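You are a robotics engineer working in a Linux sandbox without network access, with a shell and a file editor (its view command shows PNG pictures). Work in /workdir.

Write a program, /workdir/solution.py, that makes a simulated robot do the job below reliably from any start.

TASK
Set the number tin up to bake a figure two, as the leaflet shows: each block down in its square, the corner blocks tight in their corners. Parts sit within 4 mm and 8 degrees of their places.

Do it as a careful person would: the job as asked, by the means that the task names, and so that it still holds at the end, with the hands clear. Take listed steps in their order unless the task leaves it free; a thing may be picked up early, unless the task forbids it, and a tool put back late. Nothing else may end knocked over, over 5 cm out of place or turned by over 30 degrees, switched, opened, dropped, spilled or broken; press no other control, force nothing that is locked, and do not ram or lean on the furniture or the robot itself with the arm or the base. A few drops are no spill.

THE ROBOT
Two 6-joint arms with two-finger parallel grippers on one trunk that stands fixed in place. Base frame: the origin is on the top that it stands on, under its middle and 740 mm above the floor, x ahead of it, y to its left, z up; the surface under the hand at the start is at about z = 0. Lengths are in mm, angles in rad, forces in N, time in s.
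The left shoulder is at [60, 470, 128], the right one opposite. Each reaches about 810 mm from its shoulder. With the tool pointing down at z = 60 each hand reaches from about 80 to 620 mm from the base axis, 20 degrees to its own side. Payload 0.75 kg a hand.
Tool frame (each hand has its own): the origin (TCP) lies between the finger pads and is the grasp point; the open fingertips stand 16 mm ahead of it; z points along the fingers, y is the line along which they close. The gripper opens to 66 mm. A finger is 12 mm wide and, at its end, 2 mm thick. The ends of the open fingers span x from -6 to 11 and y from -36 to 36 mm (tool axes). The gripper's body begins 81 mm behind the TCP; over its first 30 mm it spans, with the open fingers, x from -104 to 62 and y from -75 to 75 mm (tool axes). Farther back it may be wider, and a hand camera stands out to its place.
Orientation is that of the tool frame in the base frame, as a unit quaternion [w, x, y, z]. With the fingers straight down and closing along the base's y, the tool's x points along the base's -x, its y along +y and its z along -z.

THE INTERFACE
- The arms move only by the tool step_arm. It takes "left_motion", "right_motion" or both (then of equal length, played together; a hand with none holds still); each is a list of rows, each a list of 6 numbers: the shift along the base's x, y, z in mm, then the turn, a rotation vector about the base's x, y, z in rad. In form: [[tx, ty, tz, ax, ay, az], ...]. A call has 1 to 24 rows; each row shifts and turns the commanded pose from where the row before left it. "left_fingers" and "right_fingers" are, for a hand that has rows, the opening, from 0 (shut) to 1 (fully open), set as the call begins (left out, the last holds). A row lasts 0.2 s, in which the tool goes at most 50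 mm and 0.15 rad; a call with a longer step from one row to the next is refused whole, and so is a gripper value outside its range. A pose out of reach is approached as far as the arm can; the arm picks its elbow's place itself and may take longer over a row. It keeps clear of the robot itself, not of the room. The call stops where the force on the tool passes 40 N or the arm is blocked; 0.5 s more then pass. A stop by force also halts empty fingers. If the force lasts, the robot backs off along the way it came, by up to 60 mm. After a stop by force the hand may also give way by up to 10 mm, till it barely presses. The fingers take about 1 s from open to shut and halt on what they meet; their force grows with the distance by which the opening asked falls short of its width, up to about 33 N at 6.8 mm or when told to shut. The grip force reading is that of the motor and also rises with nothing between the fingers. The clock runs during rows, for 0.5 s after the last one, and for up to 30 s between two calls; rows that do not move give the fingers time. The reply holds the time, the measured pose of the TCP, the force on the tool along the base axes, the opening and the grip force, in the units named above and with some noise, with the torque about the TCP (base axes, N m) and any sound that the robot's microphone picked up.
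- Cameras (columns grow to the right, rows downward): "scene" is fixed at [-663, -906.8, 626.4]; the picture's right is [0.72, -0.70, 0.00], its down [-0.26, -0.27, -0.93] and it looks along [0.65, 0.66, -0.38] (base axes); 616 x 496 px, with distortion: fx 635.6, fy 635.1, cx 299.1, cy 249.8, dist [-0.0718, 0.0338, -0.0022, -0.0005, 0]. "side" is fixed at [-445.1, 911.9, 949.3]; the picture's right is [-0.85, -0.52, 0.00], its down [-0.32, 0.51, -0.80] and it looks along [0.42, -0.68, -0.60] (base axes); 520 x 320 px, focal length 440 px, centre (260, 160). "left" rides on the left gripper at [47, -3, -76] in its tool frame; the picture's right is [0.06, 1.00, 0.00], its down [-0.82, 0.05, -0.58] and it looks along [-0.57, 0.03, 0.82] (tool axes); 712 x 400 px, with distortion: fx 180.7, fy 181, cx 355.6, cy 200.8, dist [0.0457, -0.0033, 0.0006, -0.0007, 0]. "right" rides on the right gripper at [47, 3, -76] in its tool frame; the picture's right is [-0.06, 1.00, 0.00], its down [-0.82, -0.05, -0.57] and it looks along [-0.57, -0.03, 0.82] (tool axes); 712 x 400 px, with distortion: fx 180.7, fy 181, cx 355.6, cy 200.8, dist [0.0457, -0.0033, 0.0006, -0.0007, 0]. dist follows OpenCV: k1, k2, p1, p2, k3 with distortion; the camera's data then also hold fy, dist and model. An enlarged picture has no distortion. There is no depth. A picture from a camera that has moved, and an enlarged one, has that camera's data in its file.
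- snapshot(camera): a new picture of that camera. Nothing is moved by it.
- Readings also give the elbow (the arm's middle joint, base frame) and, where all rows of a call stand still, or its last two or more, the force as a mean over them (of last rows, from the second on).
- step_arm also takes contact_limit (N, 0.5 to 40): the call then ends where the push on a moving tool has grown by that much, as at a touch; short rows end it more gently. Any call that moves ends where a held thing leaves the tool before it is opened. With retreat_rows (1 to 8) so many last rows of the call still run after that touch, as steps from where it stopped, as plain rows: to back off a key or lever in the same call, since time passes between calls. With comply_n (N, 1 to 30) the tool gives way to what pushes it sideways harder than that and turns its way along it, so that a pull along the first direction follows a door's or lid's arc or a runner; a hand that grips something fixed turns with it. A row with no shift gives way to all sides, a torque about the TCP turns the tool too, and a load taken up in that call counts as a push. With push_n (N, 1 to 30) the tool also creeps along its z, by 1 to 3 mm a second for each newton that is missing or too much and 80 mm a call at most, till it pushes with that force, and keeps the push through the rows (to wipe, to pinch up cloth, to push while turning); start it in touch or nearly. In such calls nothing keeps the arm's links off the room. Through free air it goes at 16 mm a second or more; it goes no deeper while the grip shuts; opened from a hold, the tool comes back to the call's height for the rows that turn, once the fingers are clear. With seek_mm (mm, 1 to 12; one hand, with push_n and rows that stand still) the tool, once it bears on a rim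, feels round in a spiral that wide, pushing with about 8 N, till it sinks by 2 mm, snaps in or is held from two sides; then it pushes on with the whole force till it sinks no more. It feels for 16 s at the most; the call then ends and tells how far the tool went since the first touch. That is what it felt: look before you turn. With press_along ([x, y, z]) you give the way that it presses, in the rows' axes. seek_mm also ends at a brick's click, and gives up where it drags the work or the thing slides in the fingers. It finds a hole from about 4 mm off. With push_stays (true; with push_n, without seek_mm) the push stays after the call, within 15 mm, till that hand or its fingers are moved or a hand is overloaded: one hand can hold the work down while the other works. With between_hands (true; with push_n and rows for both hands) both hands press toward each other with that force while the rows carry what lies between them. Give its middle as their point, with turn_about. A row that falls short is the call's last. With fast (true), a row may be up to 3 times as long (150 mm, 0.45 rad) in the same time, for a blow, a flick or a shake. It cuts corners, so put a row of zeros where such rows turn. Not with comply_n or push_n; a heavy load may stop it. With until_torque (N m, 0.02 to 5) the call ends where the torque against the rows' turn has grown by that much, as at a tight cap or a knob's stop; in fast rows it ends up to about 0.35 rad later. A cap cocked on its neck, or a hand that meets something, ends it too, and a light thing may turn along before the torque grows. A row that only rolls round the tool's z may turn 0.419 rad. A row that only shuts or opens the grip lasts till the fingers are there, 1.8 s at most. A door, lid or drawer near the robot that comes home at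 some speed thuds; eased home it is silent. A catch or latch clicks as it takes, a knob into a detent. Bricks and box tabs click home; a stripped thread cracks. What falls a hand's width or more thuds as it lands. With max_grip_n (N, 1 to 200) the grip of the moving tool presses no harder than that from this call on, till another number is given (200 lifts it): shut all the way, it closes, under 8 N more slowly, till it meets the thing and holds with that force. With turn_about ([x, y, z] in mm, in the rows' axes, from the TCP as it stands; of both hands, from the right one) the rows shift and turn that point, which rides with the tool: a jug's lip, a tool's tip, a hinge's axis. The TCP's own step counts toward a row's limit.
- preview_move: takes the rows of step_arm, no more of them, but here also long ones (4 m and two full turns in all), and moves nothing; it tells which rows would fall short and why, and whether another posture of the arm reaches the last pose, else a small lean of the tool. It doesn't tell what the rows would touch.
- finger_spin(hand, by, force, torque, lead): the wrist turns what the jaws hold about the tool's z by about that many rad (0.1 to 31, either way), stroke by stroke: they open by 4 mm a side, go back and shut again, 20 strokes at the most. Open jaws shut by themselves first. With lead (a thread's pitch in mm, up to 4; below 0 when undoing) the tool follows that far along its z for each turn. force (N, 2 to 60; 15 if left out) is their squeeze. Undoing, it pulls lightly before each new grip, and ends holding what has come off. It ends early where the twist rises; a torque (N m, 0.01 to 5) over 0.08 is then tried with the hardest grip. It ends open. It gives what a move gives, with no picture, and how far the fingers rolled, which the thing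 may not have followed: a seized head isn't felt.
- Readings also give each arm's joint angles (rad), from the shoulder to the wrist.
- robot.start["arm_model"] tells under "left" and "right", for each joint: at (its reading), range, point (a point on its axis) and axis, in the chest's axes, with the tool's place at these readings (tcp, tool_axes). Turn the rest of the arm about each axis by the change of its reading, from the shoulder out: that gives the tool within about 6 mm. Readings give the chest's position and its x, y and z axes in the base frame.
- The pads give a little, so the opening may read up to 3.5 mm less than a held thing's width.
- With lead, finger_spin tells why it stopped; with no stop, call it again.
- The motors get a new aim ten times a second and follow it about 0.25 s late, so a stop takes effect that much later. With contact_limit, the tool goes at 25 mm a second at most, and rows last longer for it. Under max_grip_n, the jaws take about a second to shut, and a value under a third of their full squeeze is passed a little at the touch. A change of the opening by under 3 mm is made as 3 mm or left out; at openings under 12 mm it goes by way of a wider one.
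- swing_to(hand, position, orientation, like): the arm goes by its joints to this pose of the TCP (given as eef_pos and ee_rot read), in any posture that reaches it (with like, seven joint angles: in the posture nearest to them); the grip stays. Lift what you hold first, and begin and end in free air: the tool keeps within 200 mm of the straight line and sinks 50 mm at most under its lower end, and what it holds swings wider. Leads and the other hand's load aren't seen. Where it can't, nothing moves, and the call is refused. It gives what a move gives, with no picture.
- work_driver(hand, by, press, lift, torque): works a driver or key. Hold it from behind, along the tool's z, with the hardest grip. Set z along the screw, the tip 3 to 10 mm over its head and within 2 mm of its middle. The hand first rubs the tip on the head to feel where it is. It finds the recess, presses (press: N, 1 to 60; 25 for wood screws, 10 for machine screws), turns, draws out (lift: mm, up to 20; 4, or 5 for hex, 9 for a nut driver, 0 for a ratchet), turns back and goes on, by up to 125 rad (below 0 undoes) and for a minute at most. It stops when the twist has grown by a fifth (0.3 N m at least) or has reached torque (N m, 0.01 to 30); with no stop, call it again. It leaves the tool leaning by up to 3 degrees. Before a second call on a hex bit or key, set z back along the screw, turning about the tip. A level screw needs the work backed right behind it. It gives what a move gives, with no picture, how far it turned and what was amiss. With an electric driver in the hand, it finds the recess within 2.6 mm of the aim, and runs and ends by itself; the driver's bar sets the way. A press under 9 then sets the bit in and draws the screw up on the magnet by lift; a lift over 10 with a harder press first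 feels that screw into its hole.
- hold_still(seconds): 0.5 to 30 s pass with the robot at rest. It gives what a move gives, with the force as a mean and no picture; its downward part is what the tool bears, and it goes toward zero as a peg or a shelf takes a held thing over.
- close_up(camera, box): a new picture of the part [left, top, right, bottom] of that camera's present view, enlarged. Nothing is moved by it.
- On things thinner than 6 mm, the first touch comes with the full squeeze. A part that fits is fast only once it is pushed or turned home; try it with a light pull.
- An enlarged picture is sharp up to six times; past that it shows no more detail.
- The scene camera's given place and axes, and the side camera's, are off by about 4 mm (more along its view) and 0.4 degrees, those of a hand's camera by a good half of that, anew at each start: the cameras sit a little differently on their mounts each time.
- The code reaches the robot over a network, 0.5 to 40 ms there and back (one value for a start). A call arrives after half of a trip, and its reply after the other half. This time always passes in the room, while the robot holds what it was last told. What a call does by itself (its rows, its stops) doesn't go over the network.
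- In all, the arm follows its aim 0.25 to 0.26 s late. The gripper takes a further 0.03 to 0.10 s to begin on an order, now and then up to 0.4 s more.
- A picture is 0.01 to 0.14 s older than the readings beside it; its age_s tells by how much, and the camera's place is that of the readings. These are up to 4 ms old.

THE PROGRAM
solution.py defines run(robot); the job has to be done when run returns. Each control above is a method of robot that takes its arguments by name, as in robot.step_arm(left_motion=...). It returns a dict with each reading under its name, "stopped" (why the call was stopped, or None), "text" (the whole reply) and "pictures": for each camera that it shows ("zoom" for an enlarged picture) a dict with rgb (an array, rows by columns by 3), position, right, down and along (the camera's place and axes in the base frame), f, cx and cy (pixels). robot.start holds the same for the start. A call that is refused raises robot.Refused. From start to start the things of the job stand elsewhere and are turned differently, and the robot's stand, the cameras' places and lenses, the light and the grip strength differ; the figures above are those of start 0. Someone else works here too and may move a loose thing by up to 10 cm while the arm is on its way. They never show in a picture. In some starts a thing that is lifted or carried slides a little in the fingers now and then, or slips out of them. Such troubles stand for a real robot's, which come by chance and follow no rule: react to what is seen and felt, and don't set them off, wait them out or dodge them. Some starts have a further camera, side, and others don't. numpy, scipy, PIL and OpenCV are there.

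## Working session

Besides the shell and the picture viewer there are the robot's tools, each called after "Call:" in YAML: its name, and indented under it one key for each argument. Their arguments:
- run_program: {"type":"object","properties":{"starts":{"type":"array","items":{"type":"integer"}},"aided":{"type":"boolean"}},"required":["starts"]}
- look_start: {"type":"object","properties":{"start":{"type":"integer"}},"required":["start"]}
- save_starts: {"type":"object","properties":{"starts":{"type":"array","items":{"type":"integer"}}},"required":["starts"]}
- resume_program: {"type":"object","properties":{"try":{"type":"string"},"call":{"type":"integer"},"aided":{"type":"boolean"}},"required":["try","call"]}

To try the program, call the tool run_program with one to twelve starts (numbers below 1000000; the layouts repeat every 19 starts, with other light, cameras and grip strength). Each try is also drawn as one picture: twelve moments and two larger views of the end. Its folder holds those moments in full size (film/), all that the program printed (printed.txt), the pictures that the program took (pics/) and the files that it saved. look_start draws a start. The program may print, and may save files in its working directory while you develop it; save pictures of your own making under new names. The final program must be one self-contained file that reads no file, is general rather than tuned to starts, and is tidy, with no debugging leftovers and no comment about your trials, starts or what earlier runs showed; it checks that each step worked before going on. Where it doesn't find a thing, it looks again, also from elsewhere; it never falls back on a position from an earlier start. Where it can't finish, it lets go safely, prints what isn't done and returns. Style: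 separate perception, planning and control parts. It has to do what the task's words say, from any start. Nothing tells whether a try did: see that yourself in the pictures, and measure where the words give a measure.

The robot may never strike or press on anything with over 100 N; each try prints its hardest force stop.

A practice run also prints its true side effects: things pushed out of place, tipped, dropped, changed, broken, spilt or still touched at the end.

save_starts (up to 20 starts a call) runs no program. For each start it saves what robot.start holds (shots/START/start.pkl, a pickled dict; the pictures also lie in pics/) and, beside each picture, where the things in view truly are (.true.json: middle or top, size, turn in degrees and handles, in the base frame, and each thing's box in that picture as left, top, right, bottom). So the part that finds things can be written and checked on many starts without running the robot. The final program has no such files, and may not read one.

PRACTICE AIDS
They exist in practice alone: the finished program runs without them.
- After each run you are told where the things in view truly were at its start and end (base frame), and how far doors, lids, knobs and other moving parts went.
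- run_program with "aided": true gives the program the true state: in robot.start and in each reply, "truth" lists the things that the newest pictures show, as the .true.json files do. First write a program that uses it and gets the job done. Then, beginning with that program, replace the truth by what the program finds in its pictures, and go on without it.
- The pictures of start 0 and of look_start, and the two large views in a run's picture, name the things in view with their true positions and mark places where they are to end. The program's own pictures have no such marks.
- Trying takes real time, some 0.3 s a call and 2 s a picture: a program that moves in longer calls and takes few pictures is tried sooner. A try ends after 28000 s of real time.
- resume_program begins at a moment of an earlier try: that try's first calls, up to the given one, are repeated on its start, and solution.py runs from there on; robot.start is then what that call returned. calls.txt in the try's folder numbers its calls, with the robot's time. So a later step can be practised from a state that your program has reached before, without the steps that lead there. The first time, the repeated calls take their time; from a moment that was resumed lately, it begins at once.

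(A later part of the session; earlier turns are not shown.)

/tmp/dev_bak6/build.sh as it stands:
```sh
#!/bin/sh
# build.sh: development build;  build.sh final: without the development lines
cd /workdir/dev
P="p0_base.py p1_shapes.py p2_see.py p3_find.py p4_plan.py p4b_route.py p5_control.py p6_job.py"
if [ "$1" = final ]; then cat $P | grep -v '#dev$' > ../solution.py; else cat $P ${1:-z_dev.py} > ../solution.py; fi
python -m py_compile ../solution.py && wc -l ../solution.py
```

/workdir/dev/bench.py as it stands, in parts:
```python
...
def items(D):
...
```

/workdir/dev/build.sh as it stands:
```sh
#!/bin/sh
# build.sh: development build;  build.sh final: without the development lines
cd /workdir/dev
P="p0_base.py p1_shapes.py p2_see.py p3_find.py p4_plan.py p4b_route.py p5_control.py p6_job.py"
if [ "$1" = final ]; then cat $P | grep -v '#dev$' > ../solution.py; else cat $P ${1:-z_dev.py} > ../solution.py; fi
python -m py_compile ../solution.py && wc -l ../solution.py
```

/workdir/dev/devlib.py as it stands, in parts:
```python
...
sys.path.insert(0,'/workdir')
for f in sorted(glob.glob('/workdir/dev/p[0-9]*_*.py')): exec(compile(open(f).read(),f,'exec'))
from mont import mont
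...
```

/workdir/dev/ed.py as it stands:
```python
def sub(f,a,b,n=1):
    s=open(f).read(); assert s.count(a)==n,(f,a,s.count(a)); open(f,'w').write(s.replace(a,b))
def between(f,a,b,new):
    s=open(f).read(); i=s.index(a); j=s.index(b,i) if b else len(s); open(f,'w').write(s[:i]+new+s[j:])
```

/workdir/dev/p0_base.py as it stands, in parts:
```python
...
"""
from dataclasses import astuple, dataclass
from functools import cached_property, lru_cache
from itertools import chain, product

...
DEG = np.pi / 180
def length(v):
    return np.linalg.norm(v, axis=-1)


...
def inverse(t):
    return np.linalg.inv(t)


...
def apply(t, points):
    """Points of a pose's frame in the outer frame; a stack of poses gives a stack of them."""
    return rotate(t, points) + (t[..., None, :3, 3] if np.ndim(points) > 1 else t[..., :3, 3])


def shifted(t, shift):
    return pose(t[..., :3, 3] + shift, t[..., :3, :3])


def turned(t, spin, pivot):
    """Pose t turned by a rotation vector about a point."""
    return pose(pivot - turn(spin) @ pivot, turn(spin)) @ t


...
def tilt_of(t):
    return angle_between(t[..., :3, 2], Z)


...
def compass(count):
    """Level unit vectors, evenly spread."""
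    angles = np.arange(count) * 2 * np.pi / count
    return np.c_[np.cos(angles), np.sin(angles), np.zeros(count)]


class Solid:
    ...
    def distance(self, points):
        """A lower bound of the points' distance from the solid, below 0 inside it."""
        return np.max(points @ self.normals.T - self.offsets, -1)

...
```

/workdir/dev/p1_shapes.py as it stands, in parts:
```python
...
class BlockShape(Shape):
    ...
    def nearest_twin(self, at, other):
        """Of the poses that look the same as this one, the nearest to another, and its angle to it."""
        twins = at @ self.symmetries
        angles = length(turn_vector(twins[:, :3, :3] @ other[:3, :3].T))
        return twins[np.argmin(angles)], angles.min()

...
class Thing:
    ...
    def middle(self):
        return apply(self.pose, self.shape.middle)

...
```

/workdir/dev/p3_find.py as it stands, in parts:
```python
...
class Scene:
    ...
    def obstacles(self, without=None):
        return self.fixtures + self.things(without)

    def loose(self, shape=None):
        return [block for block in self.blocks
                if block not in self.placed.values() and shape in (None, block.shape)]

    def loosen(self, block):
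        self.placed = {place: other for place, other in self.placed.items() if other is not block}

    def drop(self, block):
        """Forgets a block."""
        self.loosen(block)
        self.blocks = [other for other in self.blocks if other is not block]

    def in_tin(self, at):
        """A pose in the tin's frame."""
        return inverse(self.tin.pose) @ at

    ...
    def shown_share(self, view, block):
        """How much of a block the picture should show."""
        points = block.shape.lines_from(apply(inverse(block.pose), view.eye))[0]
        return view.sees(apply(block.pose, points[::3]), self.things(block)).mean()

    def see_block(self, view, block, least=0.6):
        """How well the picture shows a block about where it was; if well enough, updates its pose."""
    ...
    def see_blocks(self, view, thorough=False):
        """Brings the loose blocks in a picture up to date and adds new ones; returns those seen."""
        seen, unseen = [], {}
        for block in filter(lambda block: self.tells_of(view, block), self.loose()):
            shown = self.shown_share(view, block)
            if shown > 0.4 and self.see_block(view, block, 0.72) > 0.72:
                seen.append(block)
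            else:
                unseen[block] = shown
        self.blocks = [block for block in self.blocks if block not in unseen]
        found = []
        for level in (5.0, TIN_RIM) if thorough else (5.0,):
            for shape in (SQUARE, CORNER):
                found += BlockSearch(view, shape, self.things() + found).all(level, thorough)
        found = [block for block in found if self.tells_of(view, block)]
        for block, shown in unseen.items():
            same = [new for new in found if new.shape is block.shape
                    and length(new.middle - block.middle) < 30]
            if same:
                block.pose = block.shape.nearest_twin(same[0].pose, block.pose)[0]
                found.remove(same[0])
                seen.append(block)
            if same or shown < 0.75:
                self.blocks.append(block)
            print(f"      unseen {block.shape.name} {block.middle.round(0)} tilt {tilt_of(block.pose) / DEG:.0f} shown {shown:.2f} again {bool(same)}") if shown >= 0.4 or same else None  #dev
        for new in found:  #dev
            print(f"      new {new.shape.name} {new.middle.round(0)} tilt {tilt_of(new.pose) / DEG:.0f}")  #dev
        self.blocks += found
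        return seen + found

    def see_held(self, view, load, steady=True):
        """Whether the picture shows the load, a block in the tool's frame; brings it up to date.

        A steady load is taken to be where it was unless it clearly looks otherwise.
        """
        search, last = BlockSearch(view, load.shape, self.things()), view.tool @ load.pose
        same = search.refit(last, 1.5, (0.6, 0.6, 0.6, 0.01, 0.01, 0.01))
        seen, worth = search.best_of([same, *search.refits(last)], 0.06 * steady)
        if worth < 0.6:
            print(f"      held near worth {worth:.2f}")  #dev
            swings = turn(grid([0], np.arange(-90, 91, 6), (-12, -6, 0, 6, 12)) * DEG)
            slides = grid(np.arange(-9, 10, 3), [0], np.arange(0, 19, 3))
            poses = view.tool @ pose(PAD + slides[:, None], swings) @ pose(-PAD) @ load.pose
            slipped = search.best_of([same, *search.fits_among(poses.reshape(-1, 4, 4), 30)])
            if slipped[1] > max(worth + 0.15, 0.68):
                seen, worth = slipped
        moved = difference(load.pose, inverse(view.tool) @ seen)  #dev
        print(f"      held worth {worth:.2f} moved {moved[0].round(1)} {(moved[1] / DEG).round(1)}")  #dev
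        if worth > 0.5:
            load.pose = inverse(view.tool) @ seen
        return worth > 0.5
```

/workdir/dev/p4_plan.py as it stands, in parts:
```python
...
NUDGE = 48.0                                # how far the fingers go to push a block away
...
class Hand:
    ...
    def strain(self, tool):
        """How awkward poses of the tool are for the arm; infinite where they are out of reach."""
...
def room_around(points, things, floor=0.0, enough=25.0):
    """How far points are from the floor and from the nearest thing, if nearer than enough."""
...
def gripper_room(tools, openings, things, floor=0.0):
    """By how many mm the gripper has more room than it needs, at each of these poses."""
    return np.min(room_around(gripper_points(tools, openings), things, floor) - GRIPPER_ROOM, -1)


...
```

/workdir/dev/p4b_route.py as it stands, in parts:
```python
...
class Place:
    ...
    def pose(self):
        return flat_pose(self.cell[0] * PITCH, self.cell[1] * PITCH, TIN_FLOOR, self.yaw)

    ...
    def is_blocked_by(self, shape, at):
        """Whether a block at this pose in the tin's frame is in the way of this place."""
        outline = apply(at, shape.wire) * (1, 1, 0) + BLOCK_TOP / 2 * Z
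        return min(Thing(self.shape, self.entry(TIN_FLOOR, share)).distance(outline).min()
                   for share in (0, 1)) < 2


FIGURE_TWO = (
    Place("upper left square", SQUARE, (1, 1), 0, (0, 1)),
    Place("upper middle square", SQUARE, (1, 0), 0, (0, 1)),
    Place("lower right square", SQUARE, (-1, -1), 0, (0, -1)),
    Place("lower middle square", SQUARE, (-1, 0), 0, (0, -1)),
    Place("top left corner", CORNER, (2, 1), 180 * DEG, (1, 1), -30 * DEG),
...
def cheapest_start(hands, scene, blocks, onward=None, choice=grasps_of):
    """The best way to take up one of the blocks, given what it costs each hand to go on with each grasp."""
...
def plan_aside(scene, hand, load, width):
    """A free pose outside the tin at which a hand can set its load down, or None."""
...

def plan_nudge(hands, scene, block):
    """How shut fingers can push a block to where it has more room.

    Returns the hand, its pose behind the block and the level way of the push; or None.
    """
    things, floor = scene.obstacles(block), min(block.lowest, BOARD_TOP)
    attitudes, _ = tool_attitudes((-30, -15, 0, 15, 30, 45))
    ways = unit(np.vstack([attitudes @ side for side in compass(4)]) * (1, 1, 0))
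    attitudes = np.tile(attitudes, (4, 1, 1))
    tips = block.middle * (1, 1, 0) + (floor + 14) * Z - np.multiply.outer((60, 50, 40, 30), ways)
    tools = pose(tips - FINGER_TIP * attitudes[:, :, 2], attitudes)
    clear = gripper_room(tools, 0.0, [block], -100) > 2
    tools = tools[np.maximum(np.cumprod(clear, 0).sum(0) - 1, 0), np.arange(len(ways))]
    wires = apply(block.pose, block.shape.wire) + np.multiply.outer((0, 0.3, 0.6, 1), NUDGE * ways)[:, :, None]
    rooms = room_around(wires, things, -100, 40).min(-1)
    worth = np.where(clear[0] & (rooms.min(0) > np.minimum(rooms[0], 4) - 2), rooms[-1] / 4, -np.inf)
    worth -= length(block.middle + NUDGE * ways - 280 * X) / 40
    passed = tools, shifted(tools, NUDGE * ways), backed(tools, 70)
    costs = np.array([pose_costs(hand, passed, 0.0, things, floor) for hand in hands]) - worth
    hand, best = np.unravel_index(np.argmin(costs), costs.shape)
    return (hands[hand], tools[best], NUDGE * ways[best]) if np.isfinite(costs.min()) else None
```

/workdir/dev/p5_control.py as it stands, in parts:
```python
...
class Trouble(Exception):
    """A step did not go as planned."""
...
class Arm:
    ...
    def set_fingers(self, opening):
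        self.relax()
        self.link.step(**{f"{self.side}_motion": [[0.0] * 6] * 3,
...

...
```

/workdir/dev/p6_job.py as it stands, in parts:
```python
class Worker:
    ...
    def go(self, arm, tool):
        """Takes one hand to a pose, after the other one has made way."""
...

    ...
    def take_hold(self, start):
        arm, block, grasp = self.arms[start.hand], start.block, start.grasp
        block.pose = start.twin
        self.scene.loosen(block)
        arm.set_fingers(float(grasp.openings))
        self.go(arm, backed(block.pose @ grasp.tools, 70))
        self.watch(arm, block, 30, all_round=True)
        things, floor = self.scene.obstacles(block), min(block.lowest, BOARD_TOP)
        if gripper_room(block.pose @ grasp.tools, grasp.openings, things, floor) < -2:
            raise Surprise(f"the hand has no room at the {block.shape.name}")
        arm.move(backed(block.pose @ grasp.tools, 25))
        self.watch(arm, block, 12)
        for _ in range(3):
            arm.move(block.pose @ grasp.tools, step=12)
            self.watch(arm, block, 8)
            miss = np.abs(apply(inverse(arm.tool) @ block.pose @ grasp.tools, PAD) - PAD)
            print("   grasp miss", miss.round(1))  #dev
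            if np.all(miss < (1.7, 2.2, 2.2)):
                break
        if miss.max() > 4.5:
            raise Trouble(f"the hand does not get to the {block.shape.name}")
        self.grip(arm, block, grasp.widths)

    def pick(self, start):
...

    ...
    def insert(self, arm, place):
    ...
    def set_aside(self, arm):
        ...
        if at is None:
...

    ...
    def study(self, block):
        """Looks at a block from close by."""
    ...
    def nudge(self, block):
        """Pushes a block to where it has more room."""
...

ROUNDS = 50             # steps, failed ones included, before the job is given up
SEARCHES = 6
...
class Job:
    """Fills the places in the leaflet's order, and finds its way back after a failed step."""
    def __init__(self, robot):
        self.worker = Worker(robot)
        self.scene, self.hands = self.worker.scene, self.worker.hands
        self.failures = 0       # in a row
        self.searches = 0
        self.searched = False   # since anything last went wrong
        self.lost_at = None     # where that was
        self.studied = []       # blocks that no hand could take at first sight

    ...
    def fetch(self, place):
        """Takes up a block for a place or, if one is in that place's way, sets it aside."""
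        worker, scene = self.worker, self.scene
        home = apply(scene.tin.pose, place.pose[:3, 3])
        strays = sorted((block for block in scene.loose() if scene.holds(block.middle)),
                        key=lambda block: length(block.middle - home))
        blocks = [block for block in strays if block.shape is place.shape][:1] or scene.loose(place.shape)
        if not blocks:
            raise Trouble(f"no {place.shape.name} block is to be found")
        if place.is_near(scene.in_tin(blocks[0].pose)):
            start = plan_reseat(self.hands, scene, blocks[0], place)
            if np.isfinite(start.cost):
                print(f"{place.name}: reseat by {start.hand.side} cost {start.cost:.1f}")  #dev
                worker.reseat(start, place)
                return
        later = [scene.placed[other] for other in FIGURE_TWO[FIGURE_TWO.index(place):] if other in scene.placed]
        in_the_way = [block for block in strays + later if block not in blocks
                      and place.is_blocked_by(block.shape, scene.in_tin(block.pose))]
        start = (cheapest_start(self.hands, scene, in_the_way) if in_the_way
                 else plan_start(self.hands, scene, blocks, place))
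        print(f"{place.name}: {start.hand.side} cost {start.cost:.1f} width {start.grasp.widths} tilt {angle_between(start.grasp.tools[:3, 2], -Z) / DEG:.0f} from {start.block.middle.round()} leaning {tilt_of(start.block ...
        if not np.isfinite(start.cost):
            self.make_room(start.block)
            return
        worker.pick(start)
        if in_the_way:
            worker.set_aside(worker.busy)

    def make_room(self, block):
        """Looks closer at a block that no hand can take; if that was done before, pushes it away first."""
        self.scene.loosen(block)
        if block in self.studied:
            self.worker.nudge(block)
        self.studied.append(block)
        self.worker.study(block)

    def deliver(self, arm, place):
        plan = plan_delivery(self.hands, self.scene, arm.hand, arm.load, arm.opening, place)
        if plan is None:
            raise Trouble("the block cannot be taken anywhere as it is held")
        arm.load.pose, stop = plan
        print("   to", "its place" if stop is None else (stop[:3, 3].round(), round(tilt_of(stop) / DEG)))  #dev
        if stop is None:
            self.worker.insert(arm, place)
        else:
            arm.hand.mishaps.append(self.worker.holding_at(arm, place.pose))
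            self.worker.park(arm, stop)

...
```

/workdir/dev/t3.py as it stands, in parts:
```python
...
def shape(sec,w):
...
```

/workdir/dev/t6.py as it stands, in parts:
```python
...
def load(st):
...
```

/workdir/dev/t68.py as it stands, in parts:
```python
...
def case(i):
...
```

```bash
cd /workdir/dev; cp -r /workdir/dev /tmp/dev_bak7 2>/dev/null; cat > /tmp/e1.py <<'EOF'
import sys; sys.path.insert(0,'/workdir/dev')
from ed import *
f='p3_find.py'
between(f,'''        for block, shown in unseen.items():
            same =''','''    def see_held(''','''        for block in list(unseen):
            same = [new for new in found if new.shape is block.shape
                    and length(new.middle - block.middle) < 30]
            print(f"      unseen {block.shape.name} {block.middle.round(0)} tilt {tilt_of(block.pose) / DEG:.0f} shown {unseen[block]:.2f} again {bool(same)}") if unseen[block] >= 0.4 or same else None  #dev
            if same:
                block.pose = block.shape.nearest_twin(same[0].pose, block.pose)[0]
                found[found.index(same[0])] = block
                del unseen[block]
        for new in found:  #dev
            print(f"      found {new.shape.name} {new.middle.round(0)} tilt {tilt_of(new.pose) / DEG:.0f}")  #dev
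        self.blocks += found
        self.blocks += [block for block, shown in unseen.items() if shown < 0.75 or found and (
            self.shown_share(view, block) < 0.75 or self.see_block(view, block) > 0.72)]
        return seen + found

''')
sub(f,'''    def loose(self, shape=None):''','''    def lacking(self, blocks):
        """The scene as it would be with some blocks taken away."""
        scene = copy(self)
        for block in blocks:
            scene.drop(block)
        return scene

    def loose(self, shape=None):''')
sub('p0_base.py','from dataclasses import','from copy import copy\nfrom dataclasses import')
sub('p0_base.py','import chain, product','import chain, combinations, product')
f='p4b_route.py'
sub(f,'''def plan_nudge(''','''def plan_clearing(hands, scene, block):
    """How to take up a block that is hemmed in or, first, one of the fewest that have to go; or None."""
    wire = apply(block.pose, block.shape.wire)
    near = [other for other in scene.blocks if other is not block and other.distance(wire).min() < 35]
    for count in range(min(len(near), 3) + 1):
        starts = {group: cheapest_start(hands, scene.lacking(group), [block], choice=tight_grasps_of)
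                  for group in combinations(near, count)}
        for group in sorted(starts, key=lambda group: starts[group].cost):
            start = cheapest_start(hands, scene, group) if group else starts[group]
            if np.isfinite(starts[group].cost + start.cost):
                return start
    return None


def plan_nudge(''')
sub(f,'''    wires = apply(block.pose, block.shape.wire) + np.multiply.outer((0, 0.3, 0.6, 1), NUDGE * ways)[:, :, None]
    rooms = room_around(wires, things, -100, 40).min(-1)
    worth = np.where(clear[0] & (rooms.min(0) > np.minimum(rooms[0], 4) - 2), rooms[-1] / 4, -np.inf)
''','''    pushes = np.multiply.outer(np.linspace(0, NUDGE, 5), ways)
    rooms = room_around(apply(block.pose, block.shape.wire) + pushes[:, :, None], things, -100, 40).min(-1)
    free = (rooms.min(0) > np.minimum(rooms[0], 4) - 2) & (rooms[-2:].min(0) > 5)
    worth = np.where(clear[0] & free, rooms[-1] / 4, -np.inf)
''')
f='p6_job.py'
sub(f,'things, floor) < -2:','things, floor) < -3.5:')
sub(f,'ROUNDS = 50 ','ROUNDS = 70 ')
sub(f,'''        in_the_way = [block for block in strays + later if block not in blocks
                      and place.is_blocked_by(block.shape, scene.in_tin(block.pose))]
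''','''        in_the_way = [block for block in strays + later if block not in blocks and (
            block in self.stuck or place.is_blocked_by(block.shape, scene.in_tin(block.pose)))]
''')
sub(f,'self.studied = []       # blocks','self.stuck = []         # blocks')
between(f,'''    def make_room(''','''    def deliver(''','''    def make_room(self, block):
        """Looks closer at a block that no hand can take; if that was done before, frees it."""
        worker = self.worker
        self.scene.loosen(block)
        if block in self.stuck:
            start = plan_clearing(self.hands, self.scene, block)
            if start is not None:
                print(f"   clearing {start.block.shape.name} at {start.block.middle.round()} by {start.hand.side} cost {start.cost:.1f} width {start.grasp.widths} opening {start.grasp.openings}")  #dev
                worker.pick(start)
                worker.set_aside(worker.busy)
                return
            worker.nudge(block)
        self.stuck.append(block)
        worker.study(block)

''')
EOF
python /tmp/e1.py && ./build.sh && cat devlib.py | head -70; grep -n "def resume\|resume" -r /workdir/dev/*.py | head; ls /workdir/runs/024_start4009 | head; sed -n '340,350p' /workdir/runs/024_start4009/calls.txt | cut -c1-200
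```

```text
2364 ../solution.py
import sys,pickle,json,glob,time,os
sys.path.insert(0,'/workdir')
for f in sorted(glob.glob('/workdir/dev/p[0-9]*_*.py')): exec(compile(open(f).read(),f,'exec'))
from mont import mont
np.set_printoptions(precision=2,suppress=True,linewidth=200)
def rotq(q): return Rotation.from_quat([q[1],q[2],q[3],q[0]]).as_matrix()
def rview(r,h,p,offset=np.zeros(3)):
    T=pose(r[h+'_eef_pos'],rotq(r[h+'_ee_rot'])); return View(p,T,T@pose(offset),offset,r[h+'_gripper_width'])
def start(i): return pickle.load(open(f'/workdir/shots/{i}/start.pkl','rb'))
def canvas(v,k=1): return cv2.resize(v.rgb[:,:,::-1].astype(np.uint8),None,fx=k,fy=k,interpolation=cv2.INTER_CUBIC)
def draw(im,v,shape,at,k=1,col=(0,0,255),obst=()):
    P=apply(at,shape.lines_from(apply(inverse(at),v.eye))[0])
    if obst is not None: P=P[v.sees(P,obst)]
    for u in (v.project(P)+.5)*k-.5:
        if abs(u).max()<5000: cv2.circle(im,(int(round(u[0]*4)),int(round(u[1]*4))),3,col,-1,cv2.LINE_AA,2)
def truth(s):
    out=[]
    for f in sorted(glob.glob(f'/workdir/shots/{s%19}/pics/000_*.true.json')):
        for t in json.load(open(f))['things']:
            if not any(o['name']==t['name'] and o['centre']==t['centre'] for o in out): out.append(t)
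    return out
SH=dict(S=SQUARE,C=CORNER,T=TIN,L=LEAFLET)
def rundir(run): return glob.glob(f'/workdir/runs/{run}' if '_' in run else f'/workdir/runs/*_start{run}')[-1] if '_' in run else sorted(glob.glob(f'/workdir/runs/*_start{run}'))[-1]
def looks(run):
    d=rundir(run); fs=[f for f in sorted(glob.glob(d+'/pics/*.png'),key=lambda f:int(os.path.basename(f).split('_')[0])) if not os.path.basename(f).startswith('000')]
    L=pickle.load(open(d+'/log.pkl','rb'))[0]; assert len(L)==len(fs),(len(L),len(fs))
    return {l['n']:dict(l,file=f) for l,f in zip(L,fs)}
def replay(run,l):
    f=l['file']; b=Bias(); b.sag,b.rise,b.offset=l['bias']; b.levelled_at=l.get('lev')
    v=View(dict(l['pic'],rgb=cv2.imread(f)[:,:,::-1]),l['reading'],l['opening'],b,l['white']); sc=Scene([])
    for k,p,pl in l['things']:
        t=Thing(SH[k],p.copy())
        if k=='T': sc.tin=t
        elif k=='L': sc.leaflet=t
        else:
            sc.blocks.append(t)
            if pl: sc.placed[len(sc.placed)]=t
    return v,sc,l['load'] and Thing(SH[l['load'][0]],l['load'][1].copy())
def drawfit(im,v,shape,at,obst,k=1):
    m=match_lines(v,shape,at,obst,0.8)
    if m is None: return
    pts,found=m.points,m.found&(np.abs(m.gaps)<m.reach/2)
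    for u,f in zip((v.project(pts)+.5)*k-.5,found): cv2.circle(im,(int(round(u[0]*4)),int(round(u[1]*4))),4,(0,200,0) if f else (0,0,255),-1,cv2.LINE_AA,2)
def true_rel(l,v,sc,at):
    """truth of the block nearest to pose `at`, in the true tin's frame"""
    T=l['truth'] or []; tin=[t for t in T if t['name']=='number tin']
    if not tin: return None
    F=flat_pose(*tin[0]['centre'][:2],0,wrap(tin[0]['yaw']+90,180)*DEG); me=apply(sc.in_tin(at),(0,0,33))
    B=[(apply(inverse(F),t['centre']),t) for t in T if t['name'].endswith('tin block')]
    c,t=min(B,key=lambda b:length(b[0]-me)); return c,t['yaw']-yaw_of(F)/DEG,t['tilt'],t['foot_top_z']
calls.txt
film
film.png
log.pkl
log.txt
pics
printed.txt
solution.py
340 604.0 s step_arm
341 604.1 s close_up
342 605.8 s step_arm
343 605.8 s close_up
344 607.8 s step_arm
345 610.0 s step_arm
346 614.4 s step_arm
347 614.4 s close_up
348 621.8 s step_arm
349 621.8 s close_up
350 626.4 s step_arm
```

```bash
cd /workdir/dev; cat > /tmp/e2.py <<'EOF'
import sys; sys.path.insert(0,'/workdir/dev')
from ed import *
f='p3_find.py'
sub(f,'''                found[found.index(same[0])] = block
                del unseen[block]
''','''                found.remove(same[0])
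                seen.append(block)
                self.blocks.append(block)
                del unseen[block]
''')
EOF
python /tmp/e2.py
cat z_dev.py > z_drop.py; cat >> z_drop.py <<'EOF'
_deliver=Job.deliver; RNG=None
def deliver(job,arm,place):
    global RNG,DROPS
    if RNG is None:
        RNG=np.random.default_rng(int(abs(job.scene.tin.pose[:2,3]).sum()*1000)); DROPS=set(RNG.choice(8,3,replace=False,p=np.array([0,0,1,1,3,3,3,3])/14).tolist())
    k=FIGURE_TWO.index(place); w=job.worker
    if k in DROPS:
        for _ in range(200):
            p=apply(job.scene.tin.pose,(RNG.uniform(-125,125),RNG.uniform(-75,75),0)); m=apply(arm.tool,arm.load.middle)
            t=turned(arm.tool,compass(36)[RNG.integers(36)]*RNG.uniform(0,45)*DEG,m); t=shifted(t,(p-m)*(1,1,0))
            t=shifted(t,(RNG.uniform(80,98)-Thing(arm.load.shape,t@arm.load.pose).lowest)*Z)
            if arm.hand.strain(t)<3 and gripper_room(t,66.0,job.scene.obstacles())>3:
                DROPS.remove(k); w.go(arm,t); arm.set_fingers(min(arm.opening+14,66)); arm.load=None
                raise Trouble('TEST: let fall on purpose')
    _deliver(job,arm,place)
Job.deliver=deliver
EOF
./build.sh z_drop.py; sed -n '/def see_blocks/,/def see_held/p' p3_find.py; cat > t71.py <<'EOF'
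from t68 import *
def one(i):
    hands,sc,b,place,k,j=case(i); steps=[]; t0=time.time()
    while True:
        if np.isfinite(cheapest_start(hands,sc,[b]).cost): steps.append('usual'); break
        st=plan_clearing(hands,sc,b)
        if st is None: steps.append('nudge' if plan_nudge(hands,sc,b) else 'STUCK'); break
        if st.block is b:
            sc.drop(b); load=Thing(b.shape,inverse(st.grasp.tools))
            steps.append('tight' if plan_aside(sc,st.hand,load,float(st.grasp.widths)) is not None else 'NOASIDE'); break
        steps.append('clear'); sc.drop(st.block)
    return i,' '.join(steps),time.time()-t0
if __name__=='__main__':
    with Pool(2) as p: R=p.map(one,range(int(sys.argv[1])))
    from collections import Counter
    print(Counter(r[1] for r in R),max(r[2] for r in R)); print([r[:2] for r in R if r[1][-5:] not in('usual','tight')])
EOF
time python t71.py 120
```

```text
2382 ../solution.py
    def see_blocks(self, view, thorough=False):
        """Brings the loose blocks in a picture up to date and adds new ones; returns those seen."""
        seen, unseen = [], {}
        for block in filter(lambda block: self.tells_of(view, block), self.loose()):
            shown = self.shown_share(view, block)
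            if shown > 0.4 and self.see_block(view, block, 0.72) > 0.72:
                seen.append(block)
            else:
                unseen[block] = shown
        self.blocks = [block for block in self.blocks if block not in unseen]
        found = []
        for level in (5.0, TIN_RIM) if thorough else (5.0,):
            for shape in (SQUARE, CORNER):
                found += BlockSearch(view, shape, self.things() + found).all(level, thorough)
        found = [block for block in found if self.tells_of(view, block)]
        for block in list(unseen):
            same = [new for new in found if new.shape is block.shape
                    and length(new.middle - block.middle) < 30]
            print(f"      unseen {block.shape.name} {block.middle.round(0)} tilt {tilt_of(block.pose) / DEG:.0f} shown {unseen[block]:.2f} again {bool(same)}") if unseen[block] >= 0.4 or same else None  #dev
            if same:
                block.pose = block.shape.nearest_twin(same[0].pose, block.pose)[0]
                found.remove(same[0])
                seen.append(block)
                self.blocks.append(block)
                del unseen[block]
        for new in found:  #dev
            print(f"      found {new.shape.name} {new.middle.round(0)} tilt {tilt_of(new.pose) / DEG:.0f}")  #dev
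        self.blocks += found
        self.blocks += [block for block, shown in unseen.items() if shown < 0.75 or found and (
            self.shown_share(view, block) < 0.75 or self.see_block(view, block) > 0.72)]
        return seen + found

    def see_held(self, view, load, steady=True):
Counter({'usual': 51, 'tight': 23, 'clear tight': 22, 'clear usual': 17, 'STUCK': 7}) 3.6411783695220947
[(19, 'STUCK'), (35, 'STUCK'), (40, 'STUCK'), (93, 'STUCK'), (96, 'STUCK'), (105, 'STUCK'), (119, 'STUCK')]
real	0m30.640s
user	0m57.693s
sys	0m1.153s
```

```bash
cd /workdir/dev; python t70.py 19,35,40,93,96,105,119
```

```text
(no output)
```

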